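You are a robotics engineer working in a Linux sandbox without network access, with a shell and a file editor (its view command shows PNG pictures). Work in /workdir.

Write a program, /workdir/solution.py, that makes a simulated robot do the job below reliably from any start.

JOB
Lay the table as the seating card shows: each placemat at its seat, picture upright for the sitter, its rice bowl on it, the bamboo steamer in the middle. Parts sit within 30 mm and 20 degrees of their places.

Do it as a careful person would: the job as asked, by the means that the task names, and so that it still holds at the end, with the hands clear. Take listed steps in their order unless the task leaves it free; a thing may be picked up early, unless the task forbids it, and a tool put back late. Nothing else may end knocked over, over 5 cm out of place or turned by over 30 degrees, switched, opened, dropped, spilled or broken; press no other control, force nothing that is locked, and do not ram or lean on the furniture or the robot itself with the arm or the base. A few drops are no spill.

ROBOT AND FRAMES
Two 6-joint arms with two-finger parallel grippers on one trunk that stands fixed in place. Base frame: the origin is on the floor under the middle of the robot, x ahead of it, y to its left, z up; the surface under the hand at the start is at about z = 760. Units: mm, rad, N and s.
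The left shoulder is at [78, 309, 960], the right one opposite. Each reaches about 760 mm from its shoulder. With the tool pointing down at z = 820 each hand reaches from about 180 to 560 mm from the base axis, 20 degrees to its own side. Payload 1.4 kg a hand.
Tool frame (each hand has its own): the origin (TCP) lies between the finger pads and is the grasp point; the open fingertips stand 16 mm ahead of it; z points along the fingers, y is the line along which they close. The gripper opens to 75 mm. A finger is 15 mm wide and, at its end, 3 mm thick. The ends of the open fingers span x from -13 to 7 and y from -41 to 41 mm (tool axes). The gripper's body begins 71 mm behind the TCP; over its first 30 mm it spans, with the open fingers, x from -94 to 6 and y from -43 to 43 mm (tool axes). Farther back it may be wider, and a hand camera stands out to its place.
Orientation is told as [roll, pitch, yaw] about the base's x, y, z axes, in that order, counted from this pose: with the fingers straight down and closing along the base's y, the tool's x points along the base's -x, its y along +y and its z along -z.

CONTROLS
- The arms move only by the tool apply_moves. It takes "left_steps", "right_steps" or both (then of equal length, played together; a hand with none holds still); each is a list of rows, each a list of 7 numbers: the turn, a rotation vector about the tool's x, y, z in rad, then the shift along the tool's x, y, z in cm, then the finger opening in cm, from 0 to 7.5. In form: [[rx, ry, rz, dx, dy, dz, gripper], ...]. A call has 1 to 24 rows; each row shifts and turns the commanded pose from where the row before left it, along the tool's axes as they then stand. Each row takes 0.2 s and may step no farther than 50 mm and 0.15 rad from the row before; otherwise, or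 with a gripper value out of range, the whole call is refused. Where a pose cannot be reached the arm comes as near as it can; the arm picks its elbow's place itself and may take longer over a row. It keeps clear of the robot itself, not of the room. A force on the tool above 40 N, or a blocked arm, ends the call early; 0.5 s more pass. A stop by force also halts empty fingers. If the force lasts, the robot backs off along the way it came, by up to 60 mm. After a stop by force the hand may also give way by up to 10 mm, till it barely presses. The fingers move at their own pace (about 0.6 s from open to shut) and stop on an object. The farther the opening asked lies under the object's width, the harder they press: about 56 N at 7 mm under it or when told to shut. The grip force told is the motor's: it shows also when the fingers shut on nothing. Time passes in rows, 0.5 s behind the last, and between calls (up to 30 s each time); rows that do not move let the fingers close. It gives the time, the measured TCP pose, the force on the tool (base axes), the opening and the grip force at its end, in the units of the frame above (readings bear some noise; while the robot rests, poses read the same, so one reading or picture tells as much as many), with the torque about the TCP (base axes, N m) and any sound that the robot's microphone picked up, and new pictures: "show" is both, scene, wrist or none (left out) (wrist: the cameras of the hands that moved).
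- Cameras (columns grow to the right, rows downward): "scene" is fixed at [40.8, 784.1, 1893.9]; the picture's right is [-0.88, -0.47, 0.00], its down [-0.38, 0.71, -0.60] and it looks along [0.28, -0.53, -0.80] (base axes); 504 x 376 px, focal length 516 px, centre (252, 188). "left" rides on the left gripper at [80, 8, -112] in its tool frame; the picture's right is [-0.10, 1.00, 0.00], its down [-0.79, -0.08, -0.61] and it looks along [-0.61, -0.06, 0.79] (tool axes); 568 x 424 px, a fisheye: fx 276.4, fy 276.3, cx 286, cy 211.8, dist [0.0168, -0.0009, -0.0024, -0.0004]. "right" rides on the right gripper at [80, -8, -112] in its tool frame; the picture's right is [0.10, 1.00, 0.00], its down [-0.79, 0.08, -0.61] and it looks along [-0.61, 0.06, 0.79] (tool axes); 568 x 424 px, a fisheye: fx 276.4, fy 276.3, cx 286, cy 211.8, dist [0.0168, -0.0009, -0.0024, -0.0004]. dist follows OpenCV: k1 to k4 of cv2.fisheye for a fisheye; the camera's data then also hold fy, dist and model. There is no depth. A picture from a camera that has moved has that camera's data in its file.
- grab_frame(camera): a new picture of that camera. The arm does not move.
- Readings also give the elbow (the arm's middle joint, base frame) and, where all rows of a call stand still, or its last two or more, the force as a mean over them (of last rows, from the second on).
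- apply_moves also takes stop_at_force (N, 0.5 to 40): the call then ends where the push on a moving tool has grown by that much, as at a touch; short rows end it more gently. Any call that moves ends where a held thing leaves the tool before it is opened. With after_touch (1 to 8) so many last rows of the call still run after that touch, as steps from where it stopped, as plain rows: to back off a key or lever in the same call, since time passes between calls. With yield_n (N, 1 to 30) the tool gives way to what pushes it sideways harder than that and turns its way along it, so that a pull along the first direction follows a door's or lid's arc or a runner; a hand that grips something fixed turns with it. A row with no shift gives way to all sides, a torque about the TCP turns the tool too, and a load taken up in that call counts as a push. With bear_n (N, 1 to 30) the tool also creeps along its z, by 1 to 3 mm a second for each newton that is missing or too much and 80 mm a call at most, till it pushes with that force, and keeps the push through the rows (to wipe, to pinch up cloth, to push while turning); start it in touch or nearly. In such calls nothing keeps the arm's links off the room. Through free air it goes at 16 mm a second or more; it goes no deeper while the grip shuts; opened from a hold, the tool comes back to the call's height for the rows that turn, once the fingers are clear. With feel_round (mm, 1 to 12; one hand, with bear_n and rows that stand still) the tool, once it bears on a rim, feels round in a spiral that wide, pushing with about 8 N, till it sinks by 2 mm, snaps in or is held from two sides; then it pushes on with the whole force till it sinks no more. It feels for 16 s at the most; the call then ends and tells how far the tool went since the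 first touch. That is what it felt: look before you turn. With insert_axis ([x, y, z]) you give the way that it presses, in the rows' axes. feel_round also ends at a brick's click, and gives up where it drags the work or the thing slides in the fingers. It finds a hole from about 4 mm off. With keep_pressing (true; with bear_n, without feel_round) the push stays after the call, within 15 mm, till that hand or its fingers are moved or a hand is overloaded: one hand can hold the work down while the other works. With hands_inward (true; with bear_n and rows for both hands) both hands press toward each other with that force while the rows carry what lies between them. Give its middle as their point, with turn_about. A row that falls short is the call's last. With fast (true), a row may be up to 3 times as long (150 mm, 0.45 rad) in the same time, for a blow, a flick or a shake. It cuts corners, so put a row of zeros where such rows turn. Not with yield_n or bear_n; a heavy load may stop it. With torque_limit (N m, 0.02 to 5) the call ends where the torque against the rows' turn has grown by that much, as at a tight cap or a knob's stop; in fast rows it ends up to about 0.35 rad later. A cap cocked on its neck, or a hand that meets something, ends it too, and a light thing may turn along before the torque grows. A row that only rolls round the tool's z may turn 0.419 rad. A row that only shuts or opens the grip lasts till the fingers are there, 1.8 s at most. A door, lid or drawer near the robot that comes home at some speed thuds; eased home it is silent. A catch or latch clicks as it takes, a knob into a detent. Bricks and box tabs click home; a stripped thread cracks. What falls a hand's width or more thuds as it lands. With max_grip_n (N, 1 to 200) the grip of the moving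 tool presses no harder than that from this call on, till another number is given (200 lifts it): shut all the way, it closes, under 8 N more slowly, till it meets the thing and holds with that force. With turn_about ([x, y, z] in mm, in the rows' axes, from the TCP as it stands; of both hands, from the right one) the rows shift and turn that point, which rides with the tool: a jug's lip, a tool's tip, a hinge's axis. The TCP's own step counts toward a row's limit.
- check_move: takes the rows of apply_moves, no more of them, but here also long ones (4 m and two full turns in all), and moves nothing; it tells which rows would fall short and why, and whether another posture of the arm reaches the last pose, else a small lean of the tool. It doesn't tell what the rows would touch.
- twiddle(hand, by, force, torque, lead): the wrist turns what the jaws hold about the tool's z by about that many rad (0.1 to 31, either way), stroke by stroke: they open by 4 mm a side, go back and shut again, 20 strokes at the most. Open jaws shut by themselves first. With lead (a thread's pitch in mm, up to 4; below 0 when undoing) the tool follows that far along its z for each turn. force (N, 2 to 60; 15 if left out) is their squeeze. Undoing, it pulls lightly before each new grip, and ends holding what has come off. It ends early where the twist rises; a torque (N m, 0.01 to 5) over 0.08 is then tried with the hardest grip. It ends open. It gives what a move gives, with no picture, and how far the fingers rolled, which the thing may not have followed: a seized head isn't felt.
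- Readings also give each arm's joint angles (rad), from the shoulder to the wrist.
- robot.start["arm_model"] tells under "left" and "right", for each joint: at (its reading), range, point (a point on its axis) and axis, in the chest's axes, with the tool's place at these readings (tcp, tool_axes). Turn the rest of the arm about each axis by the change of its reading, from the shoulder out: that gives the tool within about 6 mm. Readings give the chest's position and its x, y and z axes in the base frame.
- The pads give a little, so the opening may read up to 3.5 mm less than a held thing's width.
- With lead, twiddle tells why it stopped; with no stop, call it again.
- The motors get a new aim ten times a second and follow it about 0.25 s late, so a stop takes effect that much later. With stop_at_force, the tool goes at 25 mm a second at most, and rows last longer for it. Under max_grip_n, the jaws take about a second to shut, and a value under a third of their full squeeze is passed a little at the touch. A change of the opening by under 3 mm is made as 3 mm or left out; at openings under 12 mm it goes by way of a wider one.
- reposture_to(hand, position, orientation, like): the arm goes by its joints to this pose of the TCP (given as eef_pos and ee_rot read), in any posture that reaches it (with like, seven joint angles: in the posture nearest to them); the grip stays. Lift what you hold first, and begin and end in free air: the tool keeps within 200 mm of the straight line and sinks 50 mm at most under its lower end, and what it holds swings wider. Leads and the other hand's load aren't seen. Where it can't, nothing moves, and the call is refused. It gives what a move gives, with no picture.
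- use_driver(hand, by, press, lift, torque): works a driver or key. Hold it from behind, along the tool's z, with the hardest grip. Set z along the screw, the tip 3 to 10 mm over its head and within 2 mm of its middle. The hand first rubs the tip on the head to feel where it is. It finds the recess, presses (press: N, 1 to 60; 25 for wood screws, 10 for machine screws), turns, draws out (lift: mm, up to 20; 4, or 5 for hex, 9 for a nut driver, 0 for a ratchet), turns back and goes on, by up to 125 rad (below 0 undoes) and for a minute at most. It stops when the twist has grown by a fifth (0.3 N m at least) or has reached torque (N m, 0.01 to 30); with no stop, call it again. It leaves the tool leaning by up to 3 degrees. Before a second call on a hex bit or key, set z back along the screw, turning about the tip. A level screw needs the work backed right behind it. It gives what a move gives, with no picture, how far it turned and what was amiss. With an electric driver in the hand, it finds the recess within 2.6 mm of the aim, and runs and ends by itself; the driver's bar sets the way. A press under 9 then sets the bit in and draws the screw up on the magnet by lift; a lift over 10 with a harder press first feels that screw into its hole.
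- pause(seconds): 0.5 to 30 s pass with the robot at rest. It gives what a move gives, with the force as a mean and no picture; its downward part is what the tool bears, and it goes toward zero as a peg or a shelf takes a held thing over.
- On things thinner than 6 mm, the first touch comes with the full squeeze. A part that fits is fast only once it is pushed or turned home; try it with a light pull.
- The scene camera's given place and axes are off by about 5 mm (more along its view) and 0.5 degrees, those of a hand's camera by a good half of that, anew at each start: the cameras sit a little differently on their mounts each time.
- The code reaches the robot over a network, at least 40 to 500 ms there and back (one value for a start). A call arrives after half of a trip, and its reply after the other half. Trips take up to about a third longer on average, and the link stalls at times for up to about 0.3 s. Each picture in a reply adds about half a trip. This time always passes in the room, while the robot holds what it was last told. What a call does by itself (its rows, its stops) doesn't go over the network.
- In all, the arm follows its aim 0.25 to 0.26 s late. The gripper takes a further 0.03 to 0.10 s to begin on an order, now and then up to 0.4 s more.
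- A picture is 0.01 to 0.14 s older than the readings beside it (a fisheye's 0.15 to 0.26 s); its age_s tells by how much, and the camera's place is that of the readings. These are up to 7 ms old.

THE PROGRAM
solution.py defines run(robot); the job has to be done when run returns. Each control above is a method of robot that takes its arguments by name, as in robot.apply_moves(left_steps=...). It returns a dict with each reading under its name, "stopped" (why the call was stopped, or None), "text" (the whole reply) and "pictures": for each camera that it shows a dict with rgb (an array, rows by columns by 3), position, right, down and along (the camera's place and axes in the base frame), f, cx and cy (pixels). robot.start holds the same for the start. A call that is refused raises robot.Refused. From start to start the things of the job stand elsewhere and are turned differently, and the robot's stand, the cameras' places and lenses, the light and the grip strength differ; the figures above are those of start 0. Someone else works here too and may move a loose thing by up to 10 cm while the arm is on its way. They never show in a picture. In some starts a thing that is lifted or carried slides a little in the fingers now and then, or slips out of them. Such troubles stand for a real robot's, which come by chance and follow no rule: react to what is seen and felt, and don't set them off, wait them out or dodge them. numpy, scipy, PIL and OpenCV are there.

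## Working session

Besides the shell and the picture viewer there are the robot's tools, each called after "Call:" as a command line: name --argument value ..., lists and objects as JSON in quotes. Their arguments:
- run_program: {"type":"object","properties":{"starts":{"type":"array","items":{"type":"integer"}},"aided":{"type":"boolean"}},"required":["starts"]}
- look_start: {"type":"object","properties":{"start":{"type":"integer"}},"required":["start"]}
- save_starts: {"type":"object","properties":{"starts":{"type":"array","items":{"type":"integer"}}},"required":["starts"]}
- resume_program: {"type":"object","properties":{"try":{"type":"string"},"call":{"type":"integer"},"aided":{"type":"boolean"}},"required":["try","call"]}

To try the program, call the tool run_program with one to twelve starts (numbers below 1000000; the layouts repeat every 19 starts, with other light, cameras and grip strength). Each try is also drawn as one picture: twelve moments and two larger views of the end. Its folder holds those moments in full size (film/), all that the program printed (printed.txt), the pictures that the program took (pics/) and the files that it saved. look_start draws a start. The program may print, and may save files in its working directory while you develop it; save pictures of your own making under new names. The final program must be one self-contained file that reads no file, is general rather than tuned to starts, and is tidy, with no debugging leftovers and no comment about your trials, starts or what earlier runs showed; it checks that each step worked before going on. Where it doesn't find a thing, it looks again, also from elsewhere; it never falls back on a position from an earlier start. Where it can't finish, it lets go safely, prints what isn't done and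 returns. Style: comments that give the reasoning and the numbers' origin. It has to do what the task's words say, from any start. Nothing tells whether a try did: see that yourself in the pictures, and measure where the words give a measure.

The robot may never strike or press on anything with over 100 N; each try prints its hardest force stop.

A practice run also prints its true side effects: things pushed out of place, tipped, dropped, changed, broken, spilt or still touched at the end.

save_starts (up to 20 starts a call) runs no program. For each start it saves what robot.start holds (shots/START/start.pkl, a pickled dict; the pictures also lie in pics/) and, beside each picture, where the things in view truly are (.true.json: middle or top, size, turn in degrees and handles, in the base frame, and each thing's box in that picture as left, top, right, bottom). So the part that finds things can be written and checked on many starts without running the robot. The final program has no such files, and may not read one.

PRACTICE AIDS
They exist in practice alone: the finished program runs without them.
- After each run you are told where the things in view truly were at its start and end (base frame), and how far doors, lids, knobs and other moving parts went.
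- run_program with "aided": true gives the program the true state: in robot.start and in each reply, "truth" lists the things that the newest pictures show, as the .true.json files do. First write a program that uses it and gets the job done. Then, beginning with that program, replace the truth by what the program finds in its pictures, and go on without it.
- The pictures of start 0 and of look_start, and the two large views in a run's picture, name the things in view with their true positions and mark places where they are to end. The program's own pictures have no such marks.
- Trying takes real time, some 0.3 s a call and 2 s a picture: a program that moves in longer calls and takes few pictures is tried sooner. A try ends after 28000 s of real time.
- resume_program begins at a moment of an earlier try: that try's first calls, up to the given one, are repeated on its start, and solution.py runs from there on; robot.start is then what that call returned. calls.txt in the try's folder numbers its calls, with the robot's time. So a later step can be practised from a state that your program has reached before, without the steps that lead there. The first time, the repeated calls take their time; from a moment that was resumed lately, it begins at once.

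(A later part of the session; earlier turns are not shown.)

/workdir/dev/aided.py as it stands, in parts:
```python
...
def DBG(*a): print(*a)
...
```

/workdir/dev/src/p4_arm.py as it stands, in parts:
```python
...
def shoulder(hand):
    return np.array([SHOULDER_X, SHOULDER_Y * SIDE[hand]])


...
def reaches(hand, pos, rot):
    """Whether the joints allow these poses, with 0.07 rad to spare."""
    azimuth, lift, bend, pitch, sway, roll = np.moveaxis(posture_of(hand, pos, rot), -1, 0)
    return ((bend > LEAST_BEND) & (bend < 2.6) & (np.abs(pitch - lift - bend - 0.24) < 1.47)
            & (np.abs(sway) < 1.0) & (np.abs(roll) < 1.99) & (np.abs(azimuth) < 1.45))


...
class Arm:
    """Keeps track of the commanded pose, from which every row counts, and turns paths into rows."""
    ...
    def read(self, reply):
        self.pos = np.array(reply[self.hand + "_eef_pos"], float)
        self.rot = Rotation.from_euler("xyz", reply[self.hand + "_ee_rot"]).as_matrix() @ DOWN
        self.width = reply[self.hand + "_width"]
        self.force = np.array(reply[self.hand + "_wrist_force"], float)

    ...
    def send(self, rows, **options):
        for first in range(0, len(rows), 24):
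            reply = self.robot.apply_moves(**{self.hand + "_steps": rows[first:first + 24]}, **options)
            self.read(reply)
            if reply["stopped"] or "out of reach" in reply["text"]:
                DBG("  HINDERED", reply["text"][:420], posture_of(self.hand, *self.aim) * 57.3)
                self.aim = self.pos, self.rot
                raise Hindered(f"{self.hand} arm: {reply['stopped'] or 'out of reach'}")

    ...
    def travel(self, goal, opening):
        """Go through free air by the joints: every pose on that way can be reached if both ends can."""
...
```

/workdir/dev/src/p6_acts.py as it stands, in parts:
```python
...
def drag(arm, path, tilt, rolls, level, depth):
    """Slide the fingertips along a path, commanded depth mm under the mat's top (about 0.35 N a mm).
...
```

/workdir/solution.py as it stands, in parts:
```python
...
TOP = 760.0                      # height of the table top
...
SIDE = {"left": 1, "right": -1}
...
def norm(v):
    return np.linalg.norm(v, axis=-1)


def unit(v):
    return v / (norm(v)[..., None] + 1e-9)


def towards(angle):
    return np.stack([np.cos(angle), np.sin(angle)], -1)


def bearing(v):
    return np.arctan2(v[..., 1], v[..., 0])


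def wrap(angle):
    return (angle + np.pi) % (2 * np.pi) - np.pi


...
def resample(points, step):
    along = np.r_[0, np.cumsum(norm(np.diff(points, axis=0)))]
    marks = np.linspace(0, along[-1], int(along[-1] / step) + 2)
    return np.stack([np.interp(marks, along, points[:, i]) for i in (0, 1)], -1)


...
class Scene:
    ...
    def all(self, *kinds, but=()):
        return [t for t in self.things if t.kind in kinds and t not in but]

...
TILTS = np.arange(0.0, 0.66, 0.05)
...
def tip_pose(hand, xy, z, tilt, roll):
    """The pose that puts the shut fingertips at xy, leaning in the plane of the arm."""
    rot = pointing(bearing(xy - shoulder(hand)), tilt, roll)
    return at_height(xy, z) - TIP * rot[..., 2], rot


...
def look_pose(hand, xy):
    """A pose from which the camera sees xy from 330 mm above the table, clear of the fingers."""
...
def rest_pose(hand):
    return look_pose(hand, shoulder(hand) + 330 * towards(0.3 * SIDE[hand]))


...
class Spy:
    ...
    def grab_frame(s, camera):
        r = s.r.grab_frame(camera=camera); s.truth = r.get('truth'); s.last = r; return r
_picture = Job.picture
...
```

Call:
run_program --starts '[0,4,7,8,12,16]' --aided true

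```text
start 0: the program ran to its end; ended at 1422 s after 839 calls; force stops 0; side effects: none; picture: runs/025_start0/film.png
truly, at the start (base frame, mm): cat placemat middle [504.0, -119.0, 762.0], turned -24.0 degrees; rice bowl middle [340.0, 219.0, 789.0], turned 6.0 degrees; rabbit placemat middle [545.0, 67.0, 766.0], turned -154.0 degrees; rice bowl middle [321.0, 381.0, 789.0], turned 170.0 degrees; pink bear placemat middle [553.0, 69.0, 762.0], turned 91.0 degrees; rice bowl middle [559.0, 307.0, 789.0], turned 80.0 degrees; brown bear placemat middle [491.0, -38.0, 770.0], turned -162.0 degrees; rice bowl middle [360.0, -523.0, 789.0], turned -78.0 degrees; dog placemat middle [524.0, -104.0, 766.0], turned 51.0 degrees; rice bowl middle [326.0, -239.0, 789.0], turned -92.0 degrees; bamboo steamer middle [590.0, -387.0, 786.0], turned 72.0 degrees
truly, at the end (base frame, mm): cat placemat middle [325.0, -20.0, 762.0], turned -86.0 degrees; rice bowl middle [337.0, -21.0, 793.0], turned -172.0 degrees; rabbit placemat middle [525.0, 493.0, 762.0], turned -176.0 degrees; rice bowl middle [529.0, 486.0, 793.0], turned 180.0 degrees; pink bear placemat middle [693.0, 278.0, 762.0], turned 90.0 degrees; rice bowl middle [688.0, 284.0, 793.0], turned 158.0 degrees; brown bear placemat middle [727.0, -275.0, 762.0], turned 93.0 degrees; rice bowl middle [725.0, -282.0, 793.0], turned -89.0 degrees; dog placemat middle [585.0, -501.0, 762.0], turned -7.0 degrees; rice bowl middle [588.0, -505.0, 793.0], turned -34.0 degrees; bamboo steamer middle [360.0, -356.0, 786.0], turned 64.0 degrees
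 -4.  -4.4] width 12.2
   seen rice bowl off expected by [15.1 -2.7] z 793.0 tilt 0 
STEP carry a bowl to its place left bowl [334. -23.] t=1218 to [318.9 -20.3] 
  grasp [-2.   0.4 -2.8] width 12.9
  carried [-1.1 -0.6 -3.7] sag 4.7000000000000455 width 9.6
  set [-2.   0.6 -6.5] width 9.6
   seen rice bowl off expected by [19.1 10.3] z 793.0 tilt 0 
STEP carry a bowl to its place left bowl [338. -10.] t=1243 to [318.9 -20.3] 
  grasp [-1.9  0.6 -1. ] width 11.5
  carried [-1.7  0.3 -2.2] sag 3.5 width 8.9
  set [-1.4 -2.4 -6.4] width 8.9
   seen rice bowl off expected by [18.1  5.3] z 793.0 tilt 0 
STEP carry a bowl to its place left bowl [337. -15.] t=1268 to [318.9 -20.3] 
  grasp [-2.1  0.  -1.9] width 11.5
  carried [-3.2 -1.7 -3.6] sag 6.600000000000023 width 10.4
  set [ 1.  -2.  -4.6] width 10.4
   seen rice bowl off expected by [18.1  1.3] z 793.0 tilt 0 
STEP carry a bowl to its place left bowl [337. -19.] t=1293 to [318.9 -20.3] 
  grasp [-1.3 -2.4 -1. ] width 11.1
  carried [-2.5 -2.5 -5.3] sag 6.399999999999977 width 10.4
  set [-1.4 -1.1 -3.6] width 10.4
   seen rice bowl off expected by [15.1  1.3] z 793.0 tilt 0 
STEP carry a bowl to its place left bowl [334. -19.] t=1318 to [318.9 -20.3] 
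  grasp [-0.9 -0.7 -2.7] width 12.9
  carried [-2.  -2.5 -3.6] sag 8.100000000000023 width 12.2
  set [-0.6 -2.7 -3.9] width 12.2
   seen rice bowl off expected by [12.1 -0.7] z 793.0 tilt 0 
STEP carry a bowl to its place left bowl [331. -21.] t=1343 to [318.9 -20.3] 
  grasp [-2.4 -0.5 -2.7] width 12.9
  carried [-3.   0.1 -5.1] sag 6.7999999999999545 width 12.2
  set [-0.4 -3.6 -4.3] width 12.2
   seen rice bowl off expected by [16.1 -4.7] z 793.0 tilt 0 
STEP carry a bowl to its place left bowl [335. -25.] t=1368 to [318.9 -20.3] 
  grasp [-0.  -1.  -1.5] width 12.6
  carried [-2.7 -0.1 -0.2] sag 9.399999999999977 width 11.8
  set [-2.4 -2.5 -4. ] width 11.8
   seen rice bowl off expected by [15.1  0.3] z 793.0 tilt 0 
STEP carry a bowl to its place left bowl [334. -20.] t=1393 to [318.9 -20.3] 
  grasp [-1.3 -1.7 -0.9] width 12.6
  carried [-2.9  1.2 -4.4] sag 6.5 width 11.5
  set [ 0.4 -3.3 -3. ] width 11.5
   seen rice bowl off expected by [18.1 -0.7] z 793.0 tilt 0 
END cat [6.1 0.3] 1
END rabbit [-0.1  4.1] 1
END pink [3.  0.3] -3
END brown [6.4 0.5] 0
END dog [5.  2.6] -10
END bowl white [18.1 -0.7]
END bowl green [ 3.9 -2.9]
END bowl blue [ 8.  -1.4]
END bowl white [-2.   6.3]
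END bowl white [ 4.4 -6.5]
END steamer [-176.6 -347.8] time 1421.5

start 4: the program ran to its end; ended at 930 s after 535 calls; force stops 0; side effects: none; picture: runs/025_start4/film.png
truly, at the start (base frame, mm): cat placemat middle [502.0, -114.0, 762.0], turned -27.0 degrees; rice bowl middle [295.0, 177.0, 789.0], turned 64.0 degrees; rabbit placemat middle [554.0, 69.0, 766.0], turned -157.0 degrees; rice bowl middle [317.0, 403.0, 789.0], turned -98.0 degrees; pink bear placemat middle [563.0, 70.0, 762.0], turned 88.0 degrees; rice bowl middle [505.0, 273.0, 789.0], turned 176.0 degrees; brown bear placemat middle [493.0, -33.0, 770.0], turned -165.0 degrees; rice bowl middle [352.0, -477.0, 789.0], turned -166.0 degrees; dog placemat middle [523.0, -101.0, 766.0], turned 48.0 degrees; rice bowl middle [321.0, -243.0, 789.0], turned -91.0 degrees; bamboo steamer middle [576.0, -343.0, 786.0], turned 172.0 degrees
truly, at the end (base frame, mm): cat placemat middle [502.0, -114.0, 762.0], turned -27.0 degrees; rice bowl middle [295.0, 177.0, 789.0], turned 64.0 degrees; rabbit placemat middle [554.0, 69.0, 766.0], turned -157.0 degrees; rice bowl middle [317.0, 403.0, 789.0], turned -98.0 degrees; pink bear placemat middle [563.0, 70.0, 762.0], turned 88.0 degrees; rice bowl middle [386.0, 276.0, 789.0], turned -153.0 degrees; brown bear placemat middle [493.0, -33.0, 770.0], turned -165.0 degrees; rice bowl middle [314.0, -578.0, 789.0], turned 160.0 degrees; dog placemat middle [523.0, -101.0, 766.0], turned 48.0 degrees; rice bowl middle [321.0, -243.0, 789.0], turned -91.0 degrees; bamboo steamer middle [355.0, -412.0, 786.0], turned 152.0 degrees
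ush short by [ 0.7 -0.   3.7]
STEP ease the card off a seat left card to [770.6 245. ] 
  card push short by [-2.5  1.1 -3.2]
  card push short by [ 1.  -0.4  3.3]
STEP ease the card off a seat left card to [771.5 249.8] 
  card push short by [-1.2  2.2 -1.8]
  card push short by [-1.6 -0.3 -1.3]
STEP ease the card off a seat left card to [771.5 249.8] 
  card push short by [-0.3  1.8 -3.6]
  card push short by [-2.3  1.  -1.8]
STEP ease the card off a seat left card to [771.5 249.8] 
  card push short by [-0.4 -1.3 -3.9]
  card push short by [-1.  -1.1  0.4]
STEP ease the card off a seat left card to [771.5 249.8] 
  card push short by [-0.2  1.2 -0.6]
  card push short by [-0.4 -0.3 -0.8]
STEP ease the card off a seat left card to [771.5 249.8] 
  card push short by [-0.9  2.1 -0.9]
  card push short by [-1.3 -1.6 -0.4]
STEP ease the card off a seat left card to [771.5 249.8] 
  card push short by [-1.   3.  -2.9]
  card push short by [ 0.1 -1.8 -0.1]
STEP ease the card off a seat left card to [771.5 249.8] 
  card push short by [-0.3  1.5 -6.7]
  card push short by [ 0.6 -0.3  0.6]
STEP ease the card off a seat left card to [771.5 249.8] 
  card push short by [-1.   2.2 -2.6]
  card push short by [-1.1 -0.8 -2.6]
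STEP ease the card off a seat left card to [771.5 249.8] 
  card push short by [-0.9  1.8  0.9]
  card push short by [-1.2 -0.3  0.7]
STEP ease the card off a seat left card to [768.7 244.6] 
  card push short by [-0.8 -0.2 -4.6]
  card push short by [-0.7 -0.1 -3.1]
STEP ease the card off a seat left card to [768.7 244.6] 
  card push short by [ 0.  -1.4 -5.3]
  card push short by [-0.2 -0.3  0.4]
STEP ease the card off a seat left card to [768.7 244.6] 
  card push short by [-2.1  0.  -1.4]
  card push short by [ 0.4 -0.1  2.9]
STEP ease the card off a seat left card to [768.7 244.6] 
  card push short by [-0.1  0.6 -2.9]
  card push short by [-1.5 -0.4 -0.2]
STEP ease the card off a seat left card to [768.7 244.6] 
  card push short by [-1.   1.1 -1.3]
  card push short by [-0.4  0.  -0.3]
STEP ease the card off a seat left card to [768.7 244.6] 
  card push short by [0.2 1.6 0.3]
  card push short by [-0.1  0.8  0.9]
END cat [185.6 -88.4] 61
END rabbit [  21.5 -410.4] 21
END pink [-130.3 -195.1] -4
END brown [-220.1  255.6] 103
END dog [-45.1 412.9] 46
END bowl white [-21.4 202.6]
END bowl green [-215.5  -76.4]
END bowl blue [-247.1  270.9]
END bowl white [-297.4    9.5]
END bowl white [-399.1 -289.4]
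END steamer [-179.3 -394.2] time 929.9

start 7: the program ran to its end; ended at 1141 s after 535 calls; force stops 0; side effects: none; picture: runs/025_start7/film.png
truly, at the start (base frame, mm): cat placemat middle [452.0, -56.0, 762.0], turned -27.0 degrees; rice bowl middle [293.0, 231.0, 789.0], turned -100.0 degrees; rabbit placemat middle [501.0, 129.0, 766.0], turned -157.0 degrees; rice bowl middle [280.0, 439.0, 789.0], turned 119.0 degrees; pink bear placemat middle [510.0, 130.0, 762.0], turned 88.0 degrees; rice bowl middle [502.0, 368.0, 789.0], turned -65.0 degrees; brown bear placemat middle [442.0, 26.0, 770.0], turned -165.0 degrees; rice bowl middle [289.0, -417.0, 789.0], turned 146.0 degrees; dog placemat middle [473.0, -42.0, 766.0], turned 48.0 degrees; rice bowl middle [296.0, -248.0, 789.0], turned -72.0 degrees; bamboo steamer middle [504.0, -311.0, 786.0], turned -153.0 degrees
truly, at the end (base frame, mm): cat placemat middle [452.0, -56.0, 762.0], turned -27.0 degrees; rice bowl middle [293.0, 231.0, 789.0], turned -100.0 degrees; rabbit placemat middle [501.0, 129.0, 766.0], turned -157.0 degrees; pink bear placemat middle [510.0, 130.0, 762.0], turned 88.0 degrees; rice bowl middle [326.0, 578.0, 789.0], turned -29.0 degrees; brown bear placemat middle [442.0, 26.0, 770.0], turned -165.0 degrees; rice bowl middle [289.0, -417.0, 789.0], turned 146.0 degrees; dog placemat middle [473.0, -42.0, 766.0], turned 48.0 degrees; rice bowl middle [384.0, -533.0, 789.0], turned -111.0 degrees; bamboo steamer middle [318.0, -245.0, 786.0], turned -129.0 degrees
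ort by [1.  4.6 2.2]
  card push short by [-0.4 -2.  -0.4]
STEP ease the card off a seat left card to [730.1 273.9] 
  card push short by [-0.3  1.9 -0.8]
  card push short by [-0.7  0.4 -1.2]
STEP ease the card off a seat left card to [730.1 273.9] 
  card push short by [0.3 1.  1.6]
  card push short by [-0.1 -0.4  1.5]
STEP ease the card off a seat left card to [730.1 273.9] 
  card push short by [0.3 3.3 1.2]
  card push short by [ 0.1 -1.   1.2]
STEP ease the card off a seat left card to [730.1 273.9] 
  card push short by [1.  1.5 2.9]
  card push short by [0.8 0.1 1.7]
STEP ease the card off a seat left card to [730.1 273.9] 
  card push short by [ 0.7  3.5 -0.2]
  card push short by [ 0.2 -1.4 -0.4]
STEP ease the card off a seat left card to [730.1 273.9] 
  card push short by [-0.7  2.  -2.9]
  card push short by [-1.  -0.5 -1.2]
STEP ease the card off a seat left card to [730.1 273.9] 
  card push short by [ 0.2  1.1 -0.3]
  card push short by [ 0.3  0.1 -0.4]
STEP ease the card off a seat left card to [730.1 273.9] 
  card push short by [1.3 1.9 0.2]
  card push short by [ 0.4 -0.   0.1]
STEP ease the card off a seat left card to [730.1 273.9] 
  card push short by [0.3 0.7 3.2]
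  card push short by [0.9 1.  2.8]
STEP ease the card off a seat left card to [728.4 267.8] 
  card push short by [0.9 1.3 1.2]
  card push short by [0.4 0.5 0.9]
STEP ease the card off a seat left card to [728.4 267.8] 
  card push short by [ 1.1  0.8 -0.2]
  card push short by [-0.9  0.9  0.8]
STEP ease the card off a seat left card to [728.4 267.8] 
  card push short by [-0.2  1.   1.4]
  card push short by [-0.1  0.5  1. ]
STEP ease the card off a seat left card to [728.4 267.8] 
  card push short by [ 0.6  1.1 -1.5]
  card push short by [-0.6 -0.   0. ]
STEP ease the card off a seat left card to [728.4 267.8] 
  card push short by [ 1.4  0.9 -0.5]
  card push short by [0.5 0.4 0. ]
STEP ease the card off a seat left card to [728.4 267.8] 
  card push short by [-0.8  1.6 -0.7]
  card push short by [-1.   0.6 -0.1]
STEP ease the card off a seat left card to [728.4 267.8] 
  card push short by [0.7 1.8 1.5]
  card push short by [-0.1  0.2  0.8]
END cat [179.7 -75.7] 60
END rabbit [  21.7 -399.6] 20
END pink [-133.9 -187.1] -5
END brown [-231.7  262.1] 102
END dog [-59.7 422. ] 45
END bowl white [ 20.7 211.3]
END bowl green [-199.3  -89.6]
END bowl blue [-148.7  -69. ]
END bowl white [-312.   255.5]
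END bowl white [-384.7 -180.9]
END steamer [-172.  -276.4] time 1140.7

start 8: the program ran to its end; ended at 1118 s after 533 calls; force stops 0; side effects: none; picture: runs/025_start8/film.png
truly, at the start (base frame, mm): cat placemat middle [453.0, -28.0, 762.0], turned -39.0 degrees; rice bowl middle [276.0, 197.0, 789.0], turned 53.0 degrees; rabbit placemat middle [540.0, 142.0, 766.0], turned -169.0 degrees; rice bowl middle [278.0, 382.0, 789.0], turned 54.0 degrees; pink bear placemat middle [549.0, 141.0, 762.0], turned 76.0 degrees; rice bowl middle [494.0, 363.0, 789.0], turned -4.0 degrees; brown bear placemat middle [460.0, 54.0, 770.0], turned -177.0 degrees; rice bowl middle [313.0, -473.0, 789.0], turned 118.0 degrees; dog placemat middle [476.0, -19.0, 766.0], turned 36.0 degrees; rice bowl middle [287.0, -245.0, 789.0], turned 115.0 degrees; bamboo steamer middle [550.0, -336.0, 786.0], turned 130.0 degrees
truly, at the end (base frame, mm): cat placemat middle [453.0, -28.0, 762.0], turned -39.0 degrees; rice bowl middle [276.0, 197.0, 789.0], turned 53.0 degrees; rabbit placemat middle [540.0, 142.0, 766.0], turned -169.0 degrees; rice bowl middle [278.0, 382.0, 789.0], turned 54.0 degrees; pink bear placemat middle [549.0, 141.0, 762.0], turned 76.0 degrees; rice bowl middle [299.0, 530.0, 789.0], turned 44.0 degrees; brown bear placemat middle [460.0, 54.0, 770.0], turned -177.0 degrees; rice bowl middle [313.0, -473.0, 789.0], turned 118.0 degrees; dog placemat middle [476.0, -19.0, 766.0], turned 36.0 degrees; rice bowl middle [245.0, -118.0, 789.0], turned 145.0 degrees; bamboo steamer middle [322.0, -292.0, 786.0], turned 96.0 degrees
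ard off a seat right card to [ 753.9 -167.2] 
  card push short by [ 0.2  0.4 -2.3]
  card push short by [-1.   0.6 -0.2]
STEP ease the card off a seat right card to [ 753.9 -167.2] 
  card push short by [-2.1  0.9 -2.3]
  card push short by [0.4 0.4 0.9]
STEP ease the card off a seat right card to [ 753.9 -167.2] 
  card push short by [-1.3  1.2 -3.2]
  card push short by [-0.4  0.3 -0.5]
STEP ease the card off a seat right card to [ 753.9 -167.2] 
  card push short by [-0.2  0.6  0.6]
  card push short by [0.  0.1 1.1]
STEP ease the card off a seat right card to [ 753.9 -167.2] 
  card push short by [-1.5  1.  -2. ]
  card push short by [-0.8  0.3 -1.1]
STEP ease the card off a seat right card to [ 753.9 -167.2] 
  card push short by [-1.9  0.7 -5. ]
  card push short by [-0.9  0.9 -1.9]
STEP ease the card off a seat right card to [ 753.9 -167.2] 
  card push short by [ 0.8  0.4 -2.1]
  card push short by [-0.7  0.4  0.1]
STEP ease the card off a seat right card to [ 753.9 -167.2] 
  card push short by [-0.4  0.4 -2.1]
  card push short by [-0.1  0.3 -1. ]
STEP ease the card off a seat right card to [ 753.9 -167.2] 
  card push short by [-1.6 -0.6 -4.4]
  card push short by [ 0.1 -0.1 -1.1]
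STEP ease the card off a seat right card to [ 753.9 -167.2] 
  card push short by [-1.5  0.8 -1.3]
  card push short by [-0.7  0.2 -0.6]
STEP ease the card off a seat right card to [ 753.9 -167.2] 
  card push short by [-1.5  0.8 -5.9]
  card push short by [-1.2  0.4 -3.8]
STEP ease the card off a seat right card to [ 753.9 -167.2] 
  card push short by [-0.7  1.2 -0.3]
  card push short by [-0.1  0.3 -0.3]
STEP ease the card off a seat right card to [ 753.9 -167.2] 
  card push short by [-1.6  1.  -2.8]
  card push short by [-1.1 -0.  -2.8]
STEP ease the card off a seat right card to [ 753.9 -167.2] 
  card push short by [-2.   1.3 -2.6]
  card push short by [-1.2  0.5 -1.2]
STEP ease the card off a seat right card to [ 753.9 -167.2] 
  card push short by [-1.3  1.  -3.9]
  card push short by [-0.9  0.1 -2.3]
STEP ease the card off a seat right card to [ 753.9 -167.2] 
  card push short by [ 0.   0.8 -1.4]
  card push short by [-0.3  0.1  1. ]
END cat [174.3 -51.1] 48
END rabbit [  52.7 -389.2] 8
END pink [-102.2 -178.2] -17
END brown [-219.2  288.1] 90
END dog [-61.5 442.5] 33
END bowl white [ -2.7 173.9]
END bowl green [-209.3 -149.2]
END bowl blue [-292.5  343.5]
END bowl white [-352.2  210.8]
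END bowl white [-358.3 -232.8]
END steamer [-174.4 -326.1] time 1117.6

start 12: the program ran to its end; ended at 947 s after 541 calls; force stops 0; side effects: none; picture: runs/025_start12/film.png
truly, at the start (base frame, mm): cat placemat middle [442.0, -167.0, 762.0], turned -30.0 degrees; rice bowl middle [266.0, 167.0, 789.0], turned -26.0 degrees; rabbit placemat middle [502.0, 14.0, 766.0], turned -160.0 degrees; rice bowl middle [309.0, 369.0, 789.0], turned -87.0 degrees; pink bear placemat middle [511.0, 15.0, 762.0], turned 85.0 degrees; rice bowl middle [509.0, 232.0, 789.0], turned 157.0 degrees; brown bear placemat middle [437.0, -85.0, 770.0], turned -168.0 degrees; rice bowl middle [275.0, -548.0, 789.0], turned 143.0 degrees; dog placemat middle [463.0, -154.0, 766.0], turned 45.0 degrees; rice bowl middle [261.0, -271.0, 789.0], turned 79.0 degrees; bamboo steamer middle [512.0, -414.0, 786.0], turned 109.0 degrees
truly, at the end (base frame, mm): cat placemat middle [442.0, -167.0, 762.0], turned -30.0 degrees; rice bowl middle [266.0, 167.0, 789.0], turned -26.0 degrees; rabbit placemat middle [502.0, 14.0, 766.0], turned -160.0 degrees; rice bowl middle [309.0, 369.0, 789.0], turned -87.0 degrees; pink bear placemat middle [511.0, 15.0, 762.0], turned 85.0 degrees; rice bowl middle [228.0, 461.0, 789.0], turned 161.0 degrees; brown bear placemat middle [437.0, -85.0, 770.0], turned -168.0 degrees; rice bowl middle [306.0, -599.0, 789.0], turned 143.0 degrees; dog placemat middle [463.0, -154.0, 766.0], turned 45.0 degrees; rice bowl middle [261.0, -271.0, 789.0], turned 79.0 degrees; bamboo steamer middle [346.0, -427.0, 786.0], turned 93.0 degrees
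-0.3  1.9 -1.2]
  card push short by [-0.9 -0.1 -1.3]
STEP ease the card off a seat left card to [721.7 165.4] 
  card push short by [0.1 0.6 0.7]
  card push short by [-0.3  0.   0.5]
STEP ease the card off a seat left card to [721.7 165.4] 
  card push short by [ 1.2  2.5 -1.2]
  card push short by [-0.  -0.3  0.1]
STEP ease the card off a seat left card to [721.7 165.4] 
  card push short by [2.1 1.9 1.9]
  card push short by [-0.8  0.6 -0.8]
STEP ease the card off a seat left card to [721.7 165.4] 
  card push short by [0.2 1.7 0.7]
  card push short by [-0.4 -0.6  0. ]
STEP ease the card off a seat left card to [721.7 165.4] 
  card push short by [-1.7  1.2 -4.3]
  card push short by [ 0.7 -0.5  0.6]
STEP ease the card off a seat left card to [721.7 165.4] 
  card push short by [ 1.   2.4 -0.4]
  card push short by [ 0.2 -0.8 -0.3]
STEP ease the card off a seat left card to [721.7 165.4] 
  card push short by [-0.9  2.3 -1.1]
  card push short by [-1.   1.2  0. ]
STEP ease the card off a seat left card to [721.7 165.4] 
  card push short by [0.3 2.3 0. ]
  card push short by [-0.4  2.1  0.8]
STEP ease the card off a seat left card to [721.7 165.4] 
  card push short by [ 0.7  3.9 -1. ]
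  card push short by [-0.6 -0.2 -0.6]
STEP ease the card off a seat left card to [721.7 165.4] 
  card push short by [-0.3  2.4 -3.3]
  card push short by [-0.7  1.4  0.1]
STEP ease the card off a seat left card to [721.7 165.4] 
  card push short by [-0.2  1.  -3.7]
  card push short by [0.1 0.7 0.6]
STEP ease the card off a seat left card to [721.7 165.4] 
  card push short by [1.7 3.4 2. ]
  card push short by [-0.8 -1.6  0. ]
STEP ease the card off a seat left card to [721.7 165.4] 
  card push short by [ 1.1  0.9 -0.3]
  card push short by [-0.2  0.1  0.6]
STEP ease the card off a seat left card to [721.7 165.4] 
  card push short by [0.5 2.3 0.5]
  card push short by [-0.5 -0.9  0.3]
STEP ease the card off a seat left card to [721.7 165.4] 
  card push short by [-1.1  4.7 -1.2]
  card push short by [-2.1  1.3 -1.2]
STEP ease the card off a seat left card to [722.  168.2] 
  card push short by [ 1.6  0.5 -0.6]
  card push short by [0.2 0.3 0.1]
END cat [161.3 -87.3] 57
END rabbit [  14.8 -415.3] 17
END pink [-141. -203.] -8
END brown [-245.2  250.2] 99
END dog [-78.5 409.2] 42
END bowl white [-14.7 246.7]
END bowl green [-178.2  -60.3]
END bowl blue [-280.5  292.2]
END bowl white [-415.4  237.9]
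END bowl white [-376.2 -263.8]
END steamer [-152.4 -359.2] time 946.8

start 16: the program ran to its end; ended at 1079 s after 764 calls; force stops 0; side effects: none; picture: runs/025_start16/film.png
truly, at the start (base frame, mm): cat placemat middle [438.0, -112.0, 762.0], turned -18.0 degrees; rice bowl middle [259.0, 187.0, 789.0], turned -176.0 degrees; rabbit placemat middle [460.0, 77.0, 766.0], turned -148.0 degrees; rice bowl middle [254.0, 398.0, 789.0], turned 140.0 degrees; pink bear placemat middle [468.0, 80.0, 762.0], turned 97.0 degrees; rice bowl middle [459.0, 338.0, 789.0], turned 164.0 degrees; brown bear placemat middle [416.0, -33.0, 770.0], turned -156.0 degrees; rice bowl middle [364.0, -535.0, 789.0], turned -170.0 degrees; dog placemat middle [456.0, -96.0, 766.0], turned 57.0 degrees; rice bowl middle [255.0, -256.0, 789.0], turned -95.0 degrees; bamboo steamer middle [499.0, -340.0, 786.0], turned 173.0 degrees
truly, at the end (base frame, mm): cat placemat middle [269.0, -32.0, 762.0], turned -90.0 degrees; rice bowl middle [259.0, 187.0, 789.0], turned -176.0 degrees; rabbit placemat middle [481.0, 483.0, 762.0], turned -176.0 degrees; rice bowl middle [254.0, 398.0, 789.0], turned 140.0 degrees; pink bear placemat middle [652.0, 270.0, 762.0], turned 95.0 degrees; rice bowl middle [322.0, 538.0, 789.0], turned -160.0 degrees; brown bear placemat middle [677.0, -282.0, 762.0], turned 91.0 degrees; rice bowl middle [364.0, -535.0, 789.0], turned -170.0 degrees; dog placemat middle [659.0, 534.0, 762.0], turned 70.0 degrees; rice bowl middle [253.0, -180.0, 789.0], turned -77.0 degrees; bamboo steamer middle [320.0, -360.0, 786.0], turned 161.0 degrees
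 turn -2 press [ 36.8 -36.8] 52 tilt 0.00 rolls [-1.5 -1.5]
  slide err [-7.5 -5.1] lead [ -2.1 -15.5] z 762
   seen rabbit placemat off expected by [ 7.1 -1.6] z 762.0 tilt 0 turned -1
STEP drag a mat aside left rabbit [483. 483.] askew -1 t=948 to [466.  516.9] turn 0 press [0. 0.] 0 tilt 0.00 rolls [-1. -1.]
  slide err [-7.2  2.9] lead [-11.7  10.3] z 765
STEP drag a mat to its seat left rabbit [467. 519.] askew -2 t=964 to [475.9 484.6] turn -2 press [ 36.8 -36.8] 52 tilt 0.00 rolls [-1.5 -1.5]
  slide err [-9.4 -3.1] lead [ -1.1 -15.6] z 762
   seen rabbit placemat off expected by [ 6.1 -2.6] z 762.0 tilt 0 turned -1
STEP drag a mat aside left rabbit [482. 482.] askew -1 t=981 to [466.  516.9] turn 0 press [0. 0.] 0 tilt 0.00 rolls [-1. -1.]
  slide err [-7.9  0.9] lead [-11.7  10.3] z 765
   seen rabbit placemat off expected by [2.  2.1] z 762.0 tilt 0 turned 1
STEP drag a mat to its seat left rabbit [468. 519.] askew -2 t=997 to [475.9 484.6] turn -2 press [ 36.8 -36.8] 52 tilt 0.00 rolls [-1.5 -1.5]
  slide err [-9.7 -6.2] lead [ -2.1 -15.5] z 763
   seen rabbit placemat off expected by [ 8.1 -1.6] z 762.0 tilt 0 turned 0
STEP drag a mat aside left rabbit [484. 483.] askew -2 t=1014 to [466.  516.9] turn 0 press [0. 0.] 0 tilt 0.00 rolls [-1. -1.]
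  slide err [-2. -2.] lead [-7.3 13.8] z 765
   seen rabbit placemat off expected by [2.  2.1] z 762.0 tilt 0 turned 0
STEP drag a mat to its seat left rabbit [468. 519.] askew -2 t=1028 to [475.9 484.6] turn -2 press [ 36.8 -36.8] 52 tilt 0.00 rolls [-1.5 -1.5]
  slide err [-9.6 -4.7] lead [ -2.1 -15.5] z 762
   seen rabbit placemat off expected by [ 5.1 -3.6] z 762.0 tilt 0 turned -1
STEP drag a mat aside left rabbit [481. 481.] askew -1 t=1045 to [466.  516.9] turn 0 press [0. 0.] 0 tilt 0.00 rolls [-1. -1.]
  slide err [-6.4  2.3] lead [-11.7  10.3] z 765
   seen rabbit placemat off expected by [2.  1.1] z 762.0 tilt 0 turned 2
STEP drag a mat to its seat left rabbit [468. 518.] askew -3 t=1061 to [475.9 484.6] turn -3 press [ 50.2 -13.5] 52 tilt 0.00 rolls [1.5 1.5]
  slide err [-5.5 -4.7] lead [ -1.8 -15.5] z 761
   seen rabbit placemat off expected by [ 5.1 -1.6] z 762.0 tilt 0 turned -2
END cat [-3.2 -6.4] -3
END rabbit [ 5.1 -1.6] 1
END pink [10.1 -4.2] 2
END brown [ 1.8 -3.2] -2
END dog [ 123.3 1041.6] 67
END bowl white [-13.2 212.6]
END bowl green [-221.9  -86.6]
END bowl blue [-282.7  327.6]
END bowl white [-319.9  263.8]
END bowl white [-311.2 -256.2]
END steamer [-169.8 -347.5] time 1079.3
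```

```bash
cd /workdir
cat > dev/brief.py <<'E'
import sys,re
f=sys.argv[1]; a=int(sys.argv[2]) if len(sys.argv)>2 else 0; b=int(sys.argv[3]) if len(sys.argv)>3 else 999
import os
t=open(f+'/dbg.txt' if os.path.exists(f+'/dbg.txt') else f+'/printed.txt').read()
t=re.sub(r'(\d)\.(?=[ \]])',r'\1',t); t=re.sub(r'(\d+)\.\d(?=[ \]])',r'\1',t); t=re.sub(r'\[ +','[',t); t=re.sub(r' +',' ',t); t=t.replace(' ]',']')
for i,blk in enumerate(t.split('STEP ')[1:]):
    if not a<=i<b: continue
    L=blk.split('\n'); h=L[0]
    for x,y in (('drag a mat to its seat','drag'),('nudge a mat over the one below','nudge'),('pull a mat off the pile','pull'),('carry a bowl to its place','bowl'),('carry a steamer to its place','steamer'),('drag a mat aside','aside'),('ease the card off a seat','card'),(' left ',' L '),(' right ',' R '),('askew ','a')): h=h.replace(x,y)
    h=re.sub(r' rolls.*','',h); h=re.sub(r'press \[.*?\]','rho',h)
    out=[]
    for l in L[1:]:
        if 'seen' in l[:7]: out.append(re.sub(r' (bear )?placemat| off expected by|seen |rice |bamboo | tilt 0| z 762| z 789','',l).strip())
        elif l.startswith(('Could',' HIND',' !')): out.append(l[:330])
    print(i,h,'=>','; '.join(out))
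E
python3 dev/brief.py runs/025_start0 0 36; python3 dev/brief.py runs/025_start16 3 30
```

```text
0 park a bowl L bowl [559 307] t=22 to [363 524]  => bowl [2 -3]
1 park a bowl R bowl [326 -239] t=56 to [301 -180]  => bowl [-6 9]
2 park a steamer R steamer [590 -387] t=83 to [361 -347]  =>  HINDERED time: 110.8; Could not park a steamer: right arm: out of reach; steamer [84 -1] z 786
3 pull L brown [491 -38] a-105 t=116 to [359 9]  => brown [54 -27] z 768 tilt 4 turned -5
4 pull L brown [414 -18] a-100 t=142 to [357 2]  => brown [1 -3] turned 1
5 nudge R rabbit [544 67] a-23 t=162 to [544 87]  => cat [-1 -5] turned -2; rabbit [1 -8] z 766 turned 1; dog [-3 -6] z 766 turned -5
6 nudge L rabbit [545 79] a-24 t=194 to [548 98]  => cat [-1 -8] turned 1; rabbit [5 15] z 766 turned -2; pink [2 7] turned 0; dog [-2 -25] z 766 turned 1
7 pull L rabbit [554 114] a-22 t=219 to [554 264]  => rabbit [-6 -2] turned -3; pink [0 6] turned 0
8 drag L rabbit [548 262] a-19 t=242 to [525 488] turn -19 rho 52 tilt 0.00 => rabbit [3 18] turned -2
9 drag L pink [555 80] a2 t=263 to [690 277] turn 2 rho 15 tilt 0.50 => pink [3 0] turned -1
10 turn a mat L rabbit [529 507] a-17 t=287 to [517 442] turn -17 rho 75 tilt 0.25 => rabbit [21 8] turned -31
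11 drag L rabbit [539 451] a14 t=309 to [525 488] turn 14 rho 75 tilt 0.25 => rabbit [-0 4] turned 15
12 nudge R dog [519 -135] a-44 t=328 to [525 -153]  => cat [3 -7] turned -1; dog [4 -7] z 766 turned 1
13 nudge R dog [530 -161] a-45 t=356 to [542 -176]  => cat [5 -5] turned 0; dog [5 -7] z 766 turned -2
14 pull R dog [548 -184] a-43 t=376 to [595 -315]  => cat [8 -20] turned 2; dog [8 5] turned -6
15 drag R dog [604 -310] a-37 t=397 to [580 -503] turn -36 rho 64 tilt 0.45 => dog [5 2] turned -47
16 aside R cat [518 -164] a-63 t=420 to [492 -179] turn -0 rho 0 tilt 0.00 => cat [3 0] turned 0
17 drag L brown [359 -1] a-101 t=441 to [567 14] turn -41 rho 75 tilt 0.30 => brown [33 -1] turned -16
18 turn a mat R brown [601 13] a-85 t=469 to [451 18] turn -64 rho 75 tilt 0.50 => brown [55 2] turned -47
19 drag R brown [507 21] a-38 t=497 to [679 -193] turn -18 rho 52 tilt 0.60 => brown [0 16] turned -20
20 drag R brown [679 -177] a-18 t=523 to [720 -275] turn -16 rho 75 tilt 0.50 => brown [-4 37] turned 8
21 turn a mat R brown [716 -238] a-26 t=546 to [659 -300] turn -26 rho 75 tilt 0.45 => brown [16 3] turned -29
22 drag R brown [675 -297] a3 t=564 to [720 -275] turn 3 rho 75 tilt 0.40 => brown [6 0] turned 3
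23 drag R cat [496 -179] a-63 t=585 to [318 -20] turn -63 rho 75 tilt 0.00 => cat [2 22] turned -60
24 drag R cat [321 2] a-3 t=613 to [318 -20] turn -3 rho 64 tilt 0.00 => cat [3 0] turned -2
25 bowl R bowl [360 -523] t=631 to [720 -275]  => bowl [4 -6] z 793
26 bowl L bowl [365 521] t=669 to [690 277]  => bowl [-2 6] z 793
27 bowl R bowl [295 -171] t=706 to [580 -503]  => bowl [8 -1] z 793
28 bowl L bowl [321 381] t=744 to [525 488]  => bowl [3 -2] z 793
29 bowl L bowl [340 219] t=774 to [318 -20]  => bowl [15 0] z 793
30 bowl L bowl [334 -20] t=804 to [318 -20]  => bowl [17 0] z 793
31 bowl L bowl [336 -20] t=830 to [318 -20]  => bowl [14 -2] z 793
32 bowl L bowl [333 -23] t=855 to [318 -20]  => bowl [19 5] z 793
33 bowl L bowl [338 -15] t=880 to [318 -20]  => bowl [14 -1] z 793
34 bowl L bowl [333 -22] t=906 to [318 -20]  => bowl [15 -2] z 793
35 bowl L bowl [334 -23] t=931 to [318 -20]  => bowl [19 5] z 793
3 card R card to [742 -236]  => 
4 card R card to [757 -235]  => 
5 pull L brown [416 -33] a-111 t=128 to [278 -8]  =>  HINDERED time: 142.9; Could not pull a mat off the pile: left arm: out of reach; brown [-17 -4] turned -7
6 nudge L rabbit [460 77] a-29 t=147 to [472 92]  => rabbit [0 3] z 766 turned 2
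7 nudge L rabbit [473 96] a-31 t=163 to [485 111]  => rabbit [-5 1] z 766 turned 3; pink [-21 -21] turned 3
8 pull L rabbit [480 113] a-34 t=181 to [502 241]  => rabbit [5 19] turned 2
9 drag L rabbit [508 260] a-36 t=201 to [475 484] turn -36 rho 64 tilt 0.00 => rabbit [5 35] turned -23
10 drag L rabbit [481 520] a-13 t=220 to [475 484] turn -12 rho 75 tilt 0.15 => rabbit [-0 -5] turned -15
11 nudge R dog [455 -96] a-54 t=238 to [472 -106]  => cat [-3 2] turned -1; pink [-3 2] turned -1; dog [-25 15] z 766 turned 0
12 nudge R dog [447 -91] a-54 t=267 to [464 -101]  => cat [-20 7] turned -3; pink [-7 5] turned -3; dog [-36 16] z 766 turned -3
13 nudge R dog [428 -85] a-51 t=293 to [446 -91]  => cat [24 -8] turned 3; pink [8 -4] turned 4; dog [5 -0] z 766 turned 3
14 nudge R dog [452 -92] a-54 t=320 to [464 -107]  => cat [-15 17] turned -1; pink [-11 16] turned -2; dog [-28 32] z 766 turned -1
15 nudge R dog [436 -75] a-53 t=345 to [453 -85]  => cat [-12 5] turned -1; pink [-5 3] turned -1; brown [-2 2] turned 0; dog [-28 15] z 766 turned -1
16 nudge R dog [425 -70] a-52 t=370 to [437 -54]  => cat [4 6] turned 0; pink [3 6] turned 2
17 nudge R dog [436 -55] a-52 t=391 to [448 -39]  => cat [10 12] turned 1; pink [3 12] turned 3
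18 nudge R dog [448 -40] a-52 t=415 to [460 -24]  => cat [10 15] turned 0; pink [4 15] turned 4; dog [-0 2] z 766 turned 1
19 nudge R dog [460 -22] a-53 t=435 to [472 -6]  => cat [4 5] turned 0; pink [2 5] turned 1; dog [-2 -0] z 766 turned 1
20 nudge R dog [470 -7] a-54 t=457 to [482 8]  => cat [7 11] turned 0; pink [3 11] turned 2; dog [-3 -0] z 766 turned 2
21 nudge R dog [479 8] a-56 t=480 to [491 23]  => cat [8 10] turned 1; pink [2 11] turned 4; dog [-4 -4] z 766 turned 0
22 pull L dog [487 19] a-56 t=497 to [628 187]  => dog [32 17] turned 11
23 aside R cat [454 -31] a-68 t=522 to [529 -40] turn 0 rho 15 tilt 0.10 => cat [-2 5] turned 4
24 drag R brown [259 -11] a-104 t=542 to [513 -235] turn -82 rho 75 tilt 0.10 => cat [34 -8] turned 16; brown [38 -58] turned -19
25 turn a mat R brown [552 -294] a-85 t=570 to [688 -341] turn -47 rho 75 tilt 0.55 => brown [4 4] turned -57
26 drag R brown [692 -337] a-28 t=588 to [675 -278] turn -27 rho 75 tilt 0.25 => brown [1 -3] turned -30
27 turn a mat R cat [561 -43] a-88 t=606 to [410 -57] turn -65 rho 75 tilt 0.25 => cat [45 -39] turned -94
28 drag R cat [456 -97] a6 t=628 to [272 -25] turn 6 rho 35 tilt 0.00 => cat [-3 -6] turned 3
29 aside L dog [661 205] a-67 t=648 to [656 508] turn -0 rho 15 tilt 0.50 => dog [2 25] turned 0
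```

```bash
cd /workdir; ls -l --time-style=full-iso runs/025_start*/film.png runs/024_start0/film.png | cut -c30-; grep -n "grab_frame" runs/025_start0/calls.txt | awk '$2>150 && $2<170'; grep -A14 HINDERED runs/025_start16/printed.txt | head -5 | cut -c1-300; grep -h -A40 "HINDERED" runs/025_start0/printed.txt | grep -v "^left\|^right" | head -12 | cut -c1-300; cat runs/025_start0/calls.txt | awk '$2>105 && $2<114'
```

```text
046 1970-01-01 00:00:00.000000000 +0000 runs/024_start0/film.png
901 1970-01-01 00:00:00.000000000 +0000 runs/025_start0/film.png
990 1970-01-01 00:00:00.000000000 +0000 runs/025_start12/film.png
892 1970-01-01 00:00:00.000000000 +0000 runs/025_start16/film.png
862 1970-01-01 00:00:00.000000000 +0000 runs/025_start4/film.png
278 1970-01-01 00:00:00.000000000 +0000 runs/025_start7/film.png
976 1970-01-01 00:00:00.000000000 +0000 runs/025_start8/film.png
90:90 162.7 s grab_frame
  HINDERED time: 142.9
left_eef_pos: [211.8, -7.4, 779.0]
left_ee_rot: [-0.134, -0.141, -0.028]
left_wrist_force: [3.1, -0.5, 8.8]
left_wrist_torque: [-0.06, -0.11, 0.02]
  HINDERED time: 110.8
Could not park a steamer: right arm: out of reach
   seen bamboo steamer off expected by [84.9 -1.2] z 786.0 tilt 0 
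STEP pull a mat off the pile left brown [491. -38.] askew -105 t=116 to [359.4   9.9] 
  slide err [-6.9  3.7] lead [-19.2   7. ] z 764
  slide err [-4.3  4.9] lead [-24.7   9.9] z 759
  slide err [-15.7  16.7] lead [-28.1  13.8] z 759
   seen brown bear placemat off expected by [ 54.6 -27.9] z 768.0 tilt 4 turned -5
STEP pull a mat off the pile left brown [414. -18.] askew -100 t=142 to [357.6   2.5] 
  slide err [-15.7  14.6] lead [-19.2   7. ] z 769
  slide err [-0.4  6. ] lead [-31.8  18.6] z 767
   seen brown bear placemat off expected by [ 1.4 -3.5] z 762.0 tilt 0 turned 1
59 106.2 s apply_moves
60 108.8 s apply_moves
61 110.8 s apply_moves
62 112.6 s apply_moves
```

```bash
cd /workdir/dev; sed -i 's/reply\["text"\]\[:420\]/reply["text"].replace("\\n", " ")[-260:]/' src/p4_arm.py; cat > e3.py <<'E'
np.set_printoptions(precision=0, suppress=True, linewidth=200)
def DBG(*a):
    if 'HIND' in a[0]: print(*a)
def run(robot):
    arms={h:Arm(robot,h) for h in SIDE}
    def tr():
        return {t['name'].split()[0]:np.array(t['centre'][:2]+[t['yaw']]) for t in robot.grab_frame(camera='scene')['truth'] if 'mat' in t['name']}
    arms['left'].travel(rest_pose('left'),75); arms['right'].travel(rest_pose('right'),75)
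    T=tr()
    for hand,up,low,d,rho,depth,L in TRIALS:
        arm=arms[hand]; off=T[up][:2]-T[low][:2]; p=T[up][:2]+rho*unit(off)
        path=resample(np.array([p,p+L*towards(d)]),10)
        rolls=bearing(path-shoulder(hand)); 
        # finger's long side along the radius
        r0=wrap(2*(bearing(p-shoulder(hand))-bearing(off)))/2
        rolls=rolls-rolls[0]+r0
        tilt=TILTS[reaches(hand,*tip_pose(hand,path,TOP+8,TILTS[:,None],rolls)).all(-1).argmax()]
        drag(arm,path,tilt,rolls,2,depth); arm.travel(rest_pose(hand),75)
        N=tr(); print(up,'offset',norm(off).round(),'rho',rho,'depth',depth,'tilt',tilt,'r0',round(r0,1),'pull',L*towards(d),{k:N[k]-T[k] for k in N if k in T and np.abs(N[k]-T[k]).max()>1}); T.update(N)
TRIALS=[('left','rabbit','pink',2.0,80,14,60),('left','rabbit','pink',1.6,80,14,60),('left','rabbit','pink',1.3,78,14,60),
        ('right','dog','cat',-0.3,78,14,60),('right','dog','cat',-0.8,76,14,60)]
E
cat src/p[1-7]*.py e3.py > ../solution.py
```

```text
(no output)
```

Call:
resume_program --try "runs/025_start0" --call 89 --aided true

```text
start 0: the program crashed; ended at 167 s after 3 calls; force stops 0; side effects: none; picture: runs/026_start0/film.png
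truly, at the start (base frame, mm): cat placemat middle [504.0, -119.0, 762.0], turned -24.0 degrees; rice bowl middle [340.0, 219.0, 789.0], turned 6.0 degrees; rabbit placemat middle [545.0, 67.0, 766.0], turned -154.0 degrees; rice bowl middle [321.0, 381.0, 789.0], turned 170.0 degrees; pink bear placemat middle [553.0, 69.0, 762.0], turned 91.0 degrees; rice bowl middle [559.0, 307.0, 789.0], turned 80.0 degrees; brown bear placemat middle [491.0, -38.0, 770.0], turned -162.0 degrees; rice bowl middle [360.0, -523.0, 789.0], turned -78.0 degrees; dog placemat middle [524.0, -104.0, 766.0], turned 51.0 degrees; rice bowl middle [326.0, -239.0, 789.0], turned -92.0 degrees; bamboo steamer middle [590.0, -387.0, 786.0], turned 72.0 degrees
truly, at the end (base frame, mm): cat placemat middle [504.0, -119.0, 762.0], turned -24.0 degrees; rice bowl middle [340.0, 219.0, 789.0], turned 6.0 degrees; rabbit placemat middle [544.0, 67.0, 766.0], turned -154.0 degrees; rice bowl middle [321.0, 381.0, 789.0], turned 170.0 degrees; pink bear placemat middle [553.0, 69.0, 762.0], turned 91.0 degrees; rice bowl middle [365.0, 521.0, 789.0], turned 120.0 degrees; brown bear placemat middle [359.0, -1.0, 762.0], turned -166.0 degrees; rice bowl middle [360.0, -523.0, 789.0], turned -78.0 degrees; dog placemat middle [524.0, -104.0, 766.0], turned 51.0 degrees; rice bowl middle [295.0, -171.0, 789.0], turned -77.0 degrees; bamboo steamer middle [360.0, -356.0, 786.0], turned 64.0 degrees
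Traceback (most recent call last):
  File "solution.py", line 875, in run
    arm=arms[hand]; off=T[up][:2]-T[low][:2]; p=T[up][:2]+rho*unit(off)
                                  ~^^^^^
KeyError: 'pink'
```

```bash
cd /workdir/dev; python3 - <<'E'
s=open('e3.py').read()
s=s.replace("def tr():","def tr(cam):").replace("camera='scene'","camera=cam")
s=s.replace("    T=tr()\n","    T=dict(cat=np.array([504.,-119,-24]),rabbit=np.array([544.,67,-154]),pink=np.array([553.,69,91]),dog=np.array([524.,-104,51]),brown=np.array([359.,-1,-166]))\n")
s=s.replace("arm.travel(rest_pose(hand),75)\n        N=tr();","arm.travel(look_pose(hand,T[low][:2]),75)\n        N=tr(hand); arm.travel(rest_pose(hand),75);")
s=s.replace("if k in T and np.abs(N[k]-T[k]).max()>1}","if k in (up,low) or np.abs(N[k]-T[k]).max()>1}")
open('e3.py','w').write(s)
E
cat src/p[1-7]*.py e3.py > ../solution.py
```

```text
(no output)
```

Call:
resume_program --try "runs/025_start0" --call 89 --aided true

```text
start 0: the program ran to its end; ended at 279 s after 67 calls; force stops 0; side effects: none; picture: runs/027_start0/film.png
truly, at the start (base frame, mm): cat placemat middle [504.0, -119.0, 762.0], turned -24.0 degrees; rice bowl middle [340.0, 219.0, 789.0], turned 6.0 degrees; rabbit placemat middle [545.0, 67.0, 766.0], turned -154.0 degrees; rice bowl middle [321.0, 381.0, 789.0], turned 170.0 degrees; pink bear placemat middle [553.0, 69.0, 762.0], turned 91.0 degrees; rice bowl middle [559.0, 307.0, 789.0], turned 80.0 degrees; brown bear placemat middle [491.0, -38.0, 770.0], turned -162.0 degrees; rice bowl middle [360.0, -523.0, 789.0], turned -78.0 degrees; dog placemat middle [524.0, -104.0, 766.0], turned 51.0 degrees; rice bowl middle [326.0, -239.0, 789.0], turned -92.0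 degrees; bamboo steamer middle [590.0, -387.0, 786.0], turned 72.0 degrees
truly, at the end (base frame, mm): cat placemat middle [503.0, -119.0, 762.0], turned -25.0 degrees; rice bowl middle [340.0, 219.0, 789.0], turned 6.0 degrees; rabbit placemat middle [498.0, 93.0, 766.0], turned 128.0 degrees; rice bowl middle [321.0, 381.0, 789.0], turned 170.0 degrees; pink bear placemat middle [553.0, 72.0, 762.0], turned 87.0 degrees; rice bowl middle [365.0, 521.0, 789.0], turned 120.0 degrees; brown bear placemat middle [352.0, 21.0, 762.0], turned -151.0 degrees; rice bowl middle [360.0, -523.0, 789.0], turned -78.0 degrees; dog placemat middle [536.0, -75.0, 766.0], turned 2.0 degrees; rice bowl middle [295.0, -171.0, 789.0], turned -77.0 degrees; bamboo steamer middle [360.0, -356.0, 786.0], turned 64.0 degrees
rabbit offset 9.0 rho 80 depth 14 tilt 0.05 r0 -0.8 pull [-25.  55.] {'rabbit': array([-29.,  -6., 330.]), 'pink': array([-1.,  1., -3.])}
rabbit offset 38.0 rho 80 depth 14 tilt 0.0 r0 -0.8 pull [-2. 60.] {'rabbit': array([ -2.,  20., -10.]), 'pink': array([-1.,  1.,  0.]), 'brown': array([-1., 14.,  6.])}
rabbit offset 39.0 rho 78 depth 14 tilt 0.0 r0 -0.2 pull [16. 58.] {'rabbit': array([-15.,  12., -38.]), 'pink': array([ 1.,  0., -2.]), 'brown': array([-6.,  8.,  8.])}
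dog offset 25.0 rho 78 depth 14 tilt 0.65 r0 -0.2 pull [ 57. -18.] {'cat': array([0., 0., 0.]), 'dog': array([-1.,  2., -2.])}
dog offset 25.0 rho 76 depth 14 tilt 0.55 r0 -0.3 pull [ 42. -43.] {'cat': array([-1.,  0., -1.]), 'dog': array([ 13.,  27., -47.])}
```

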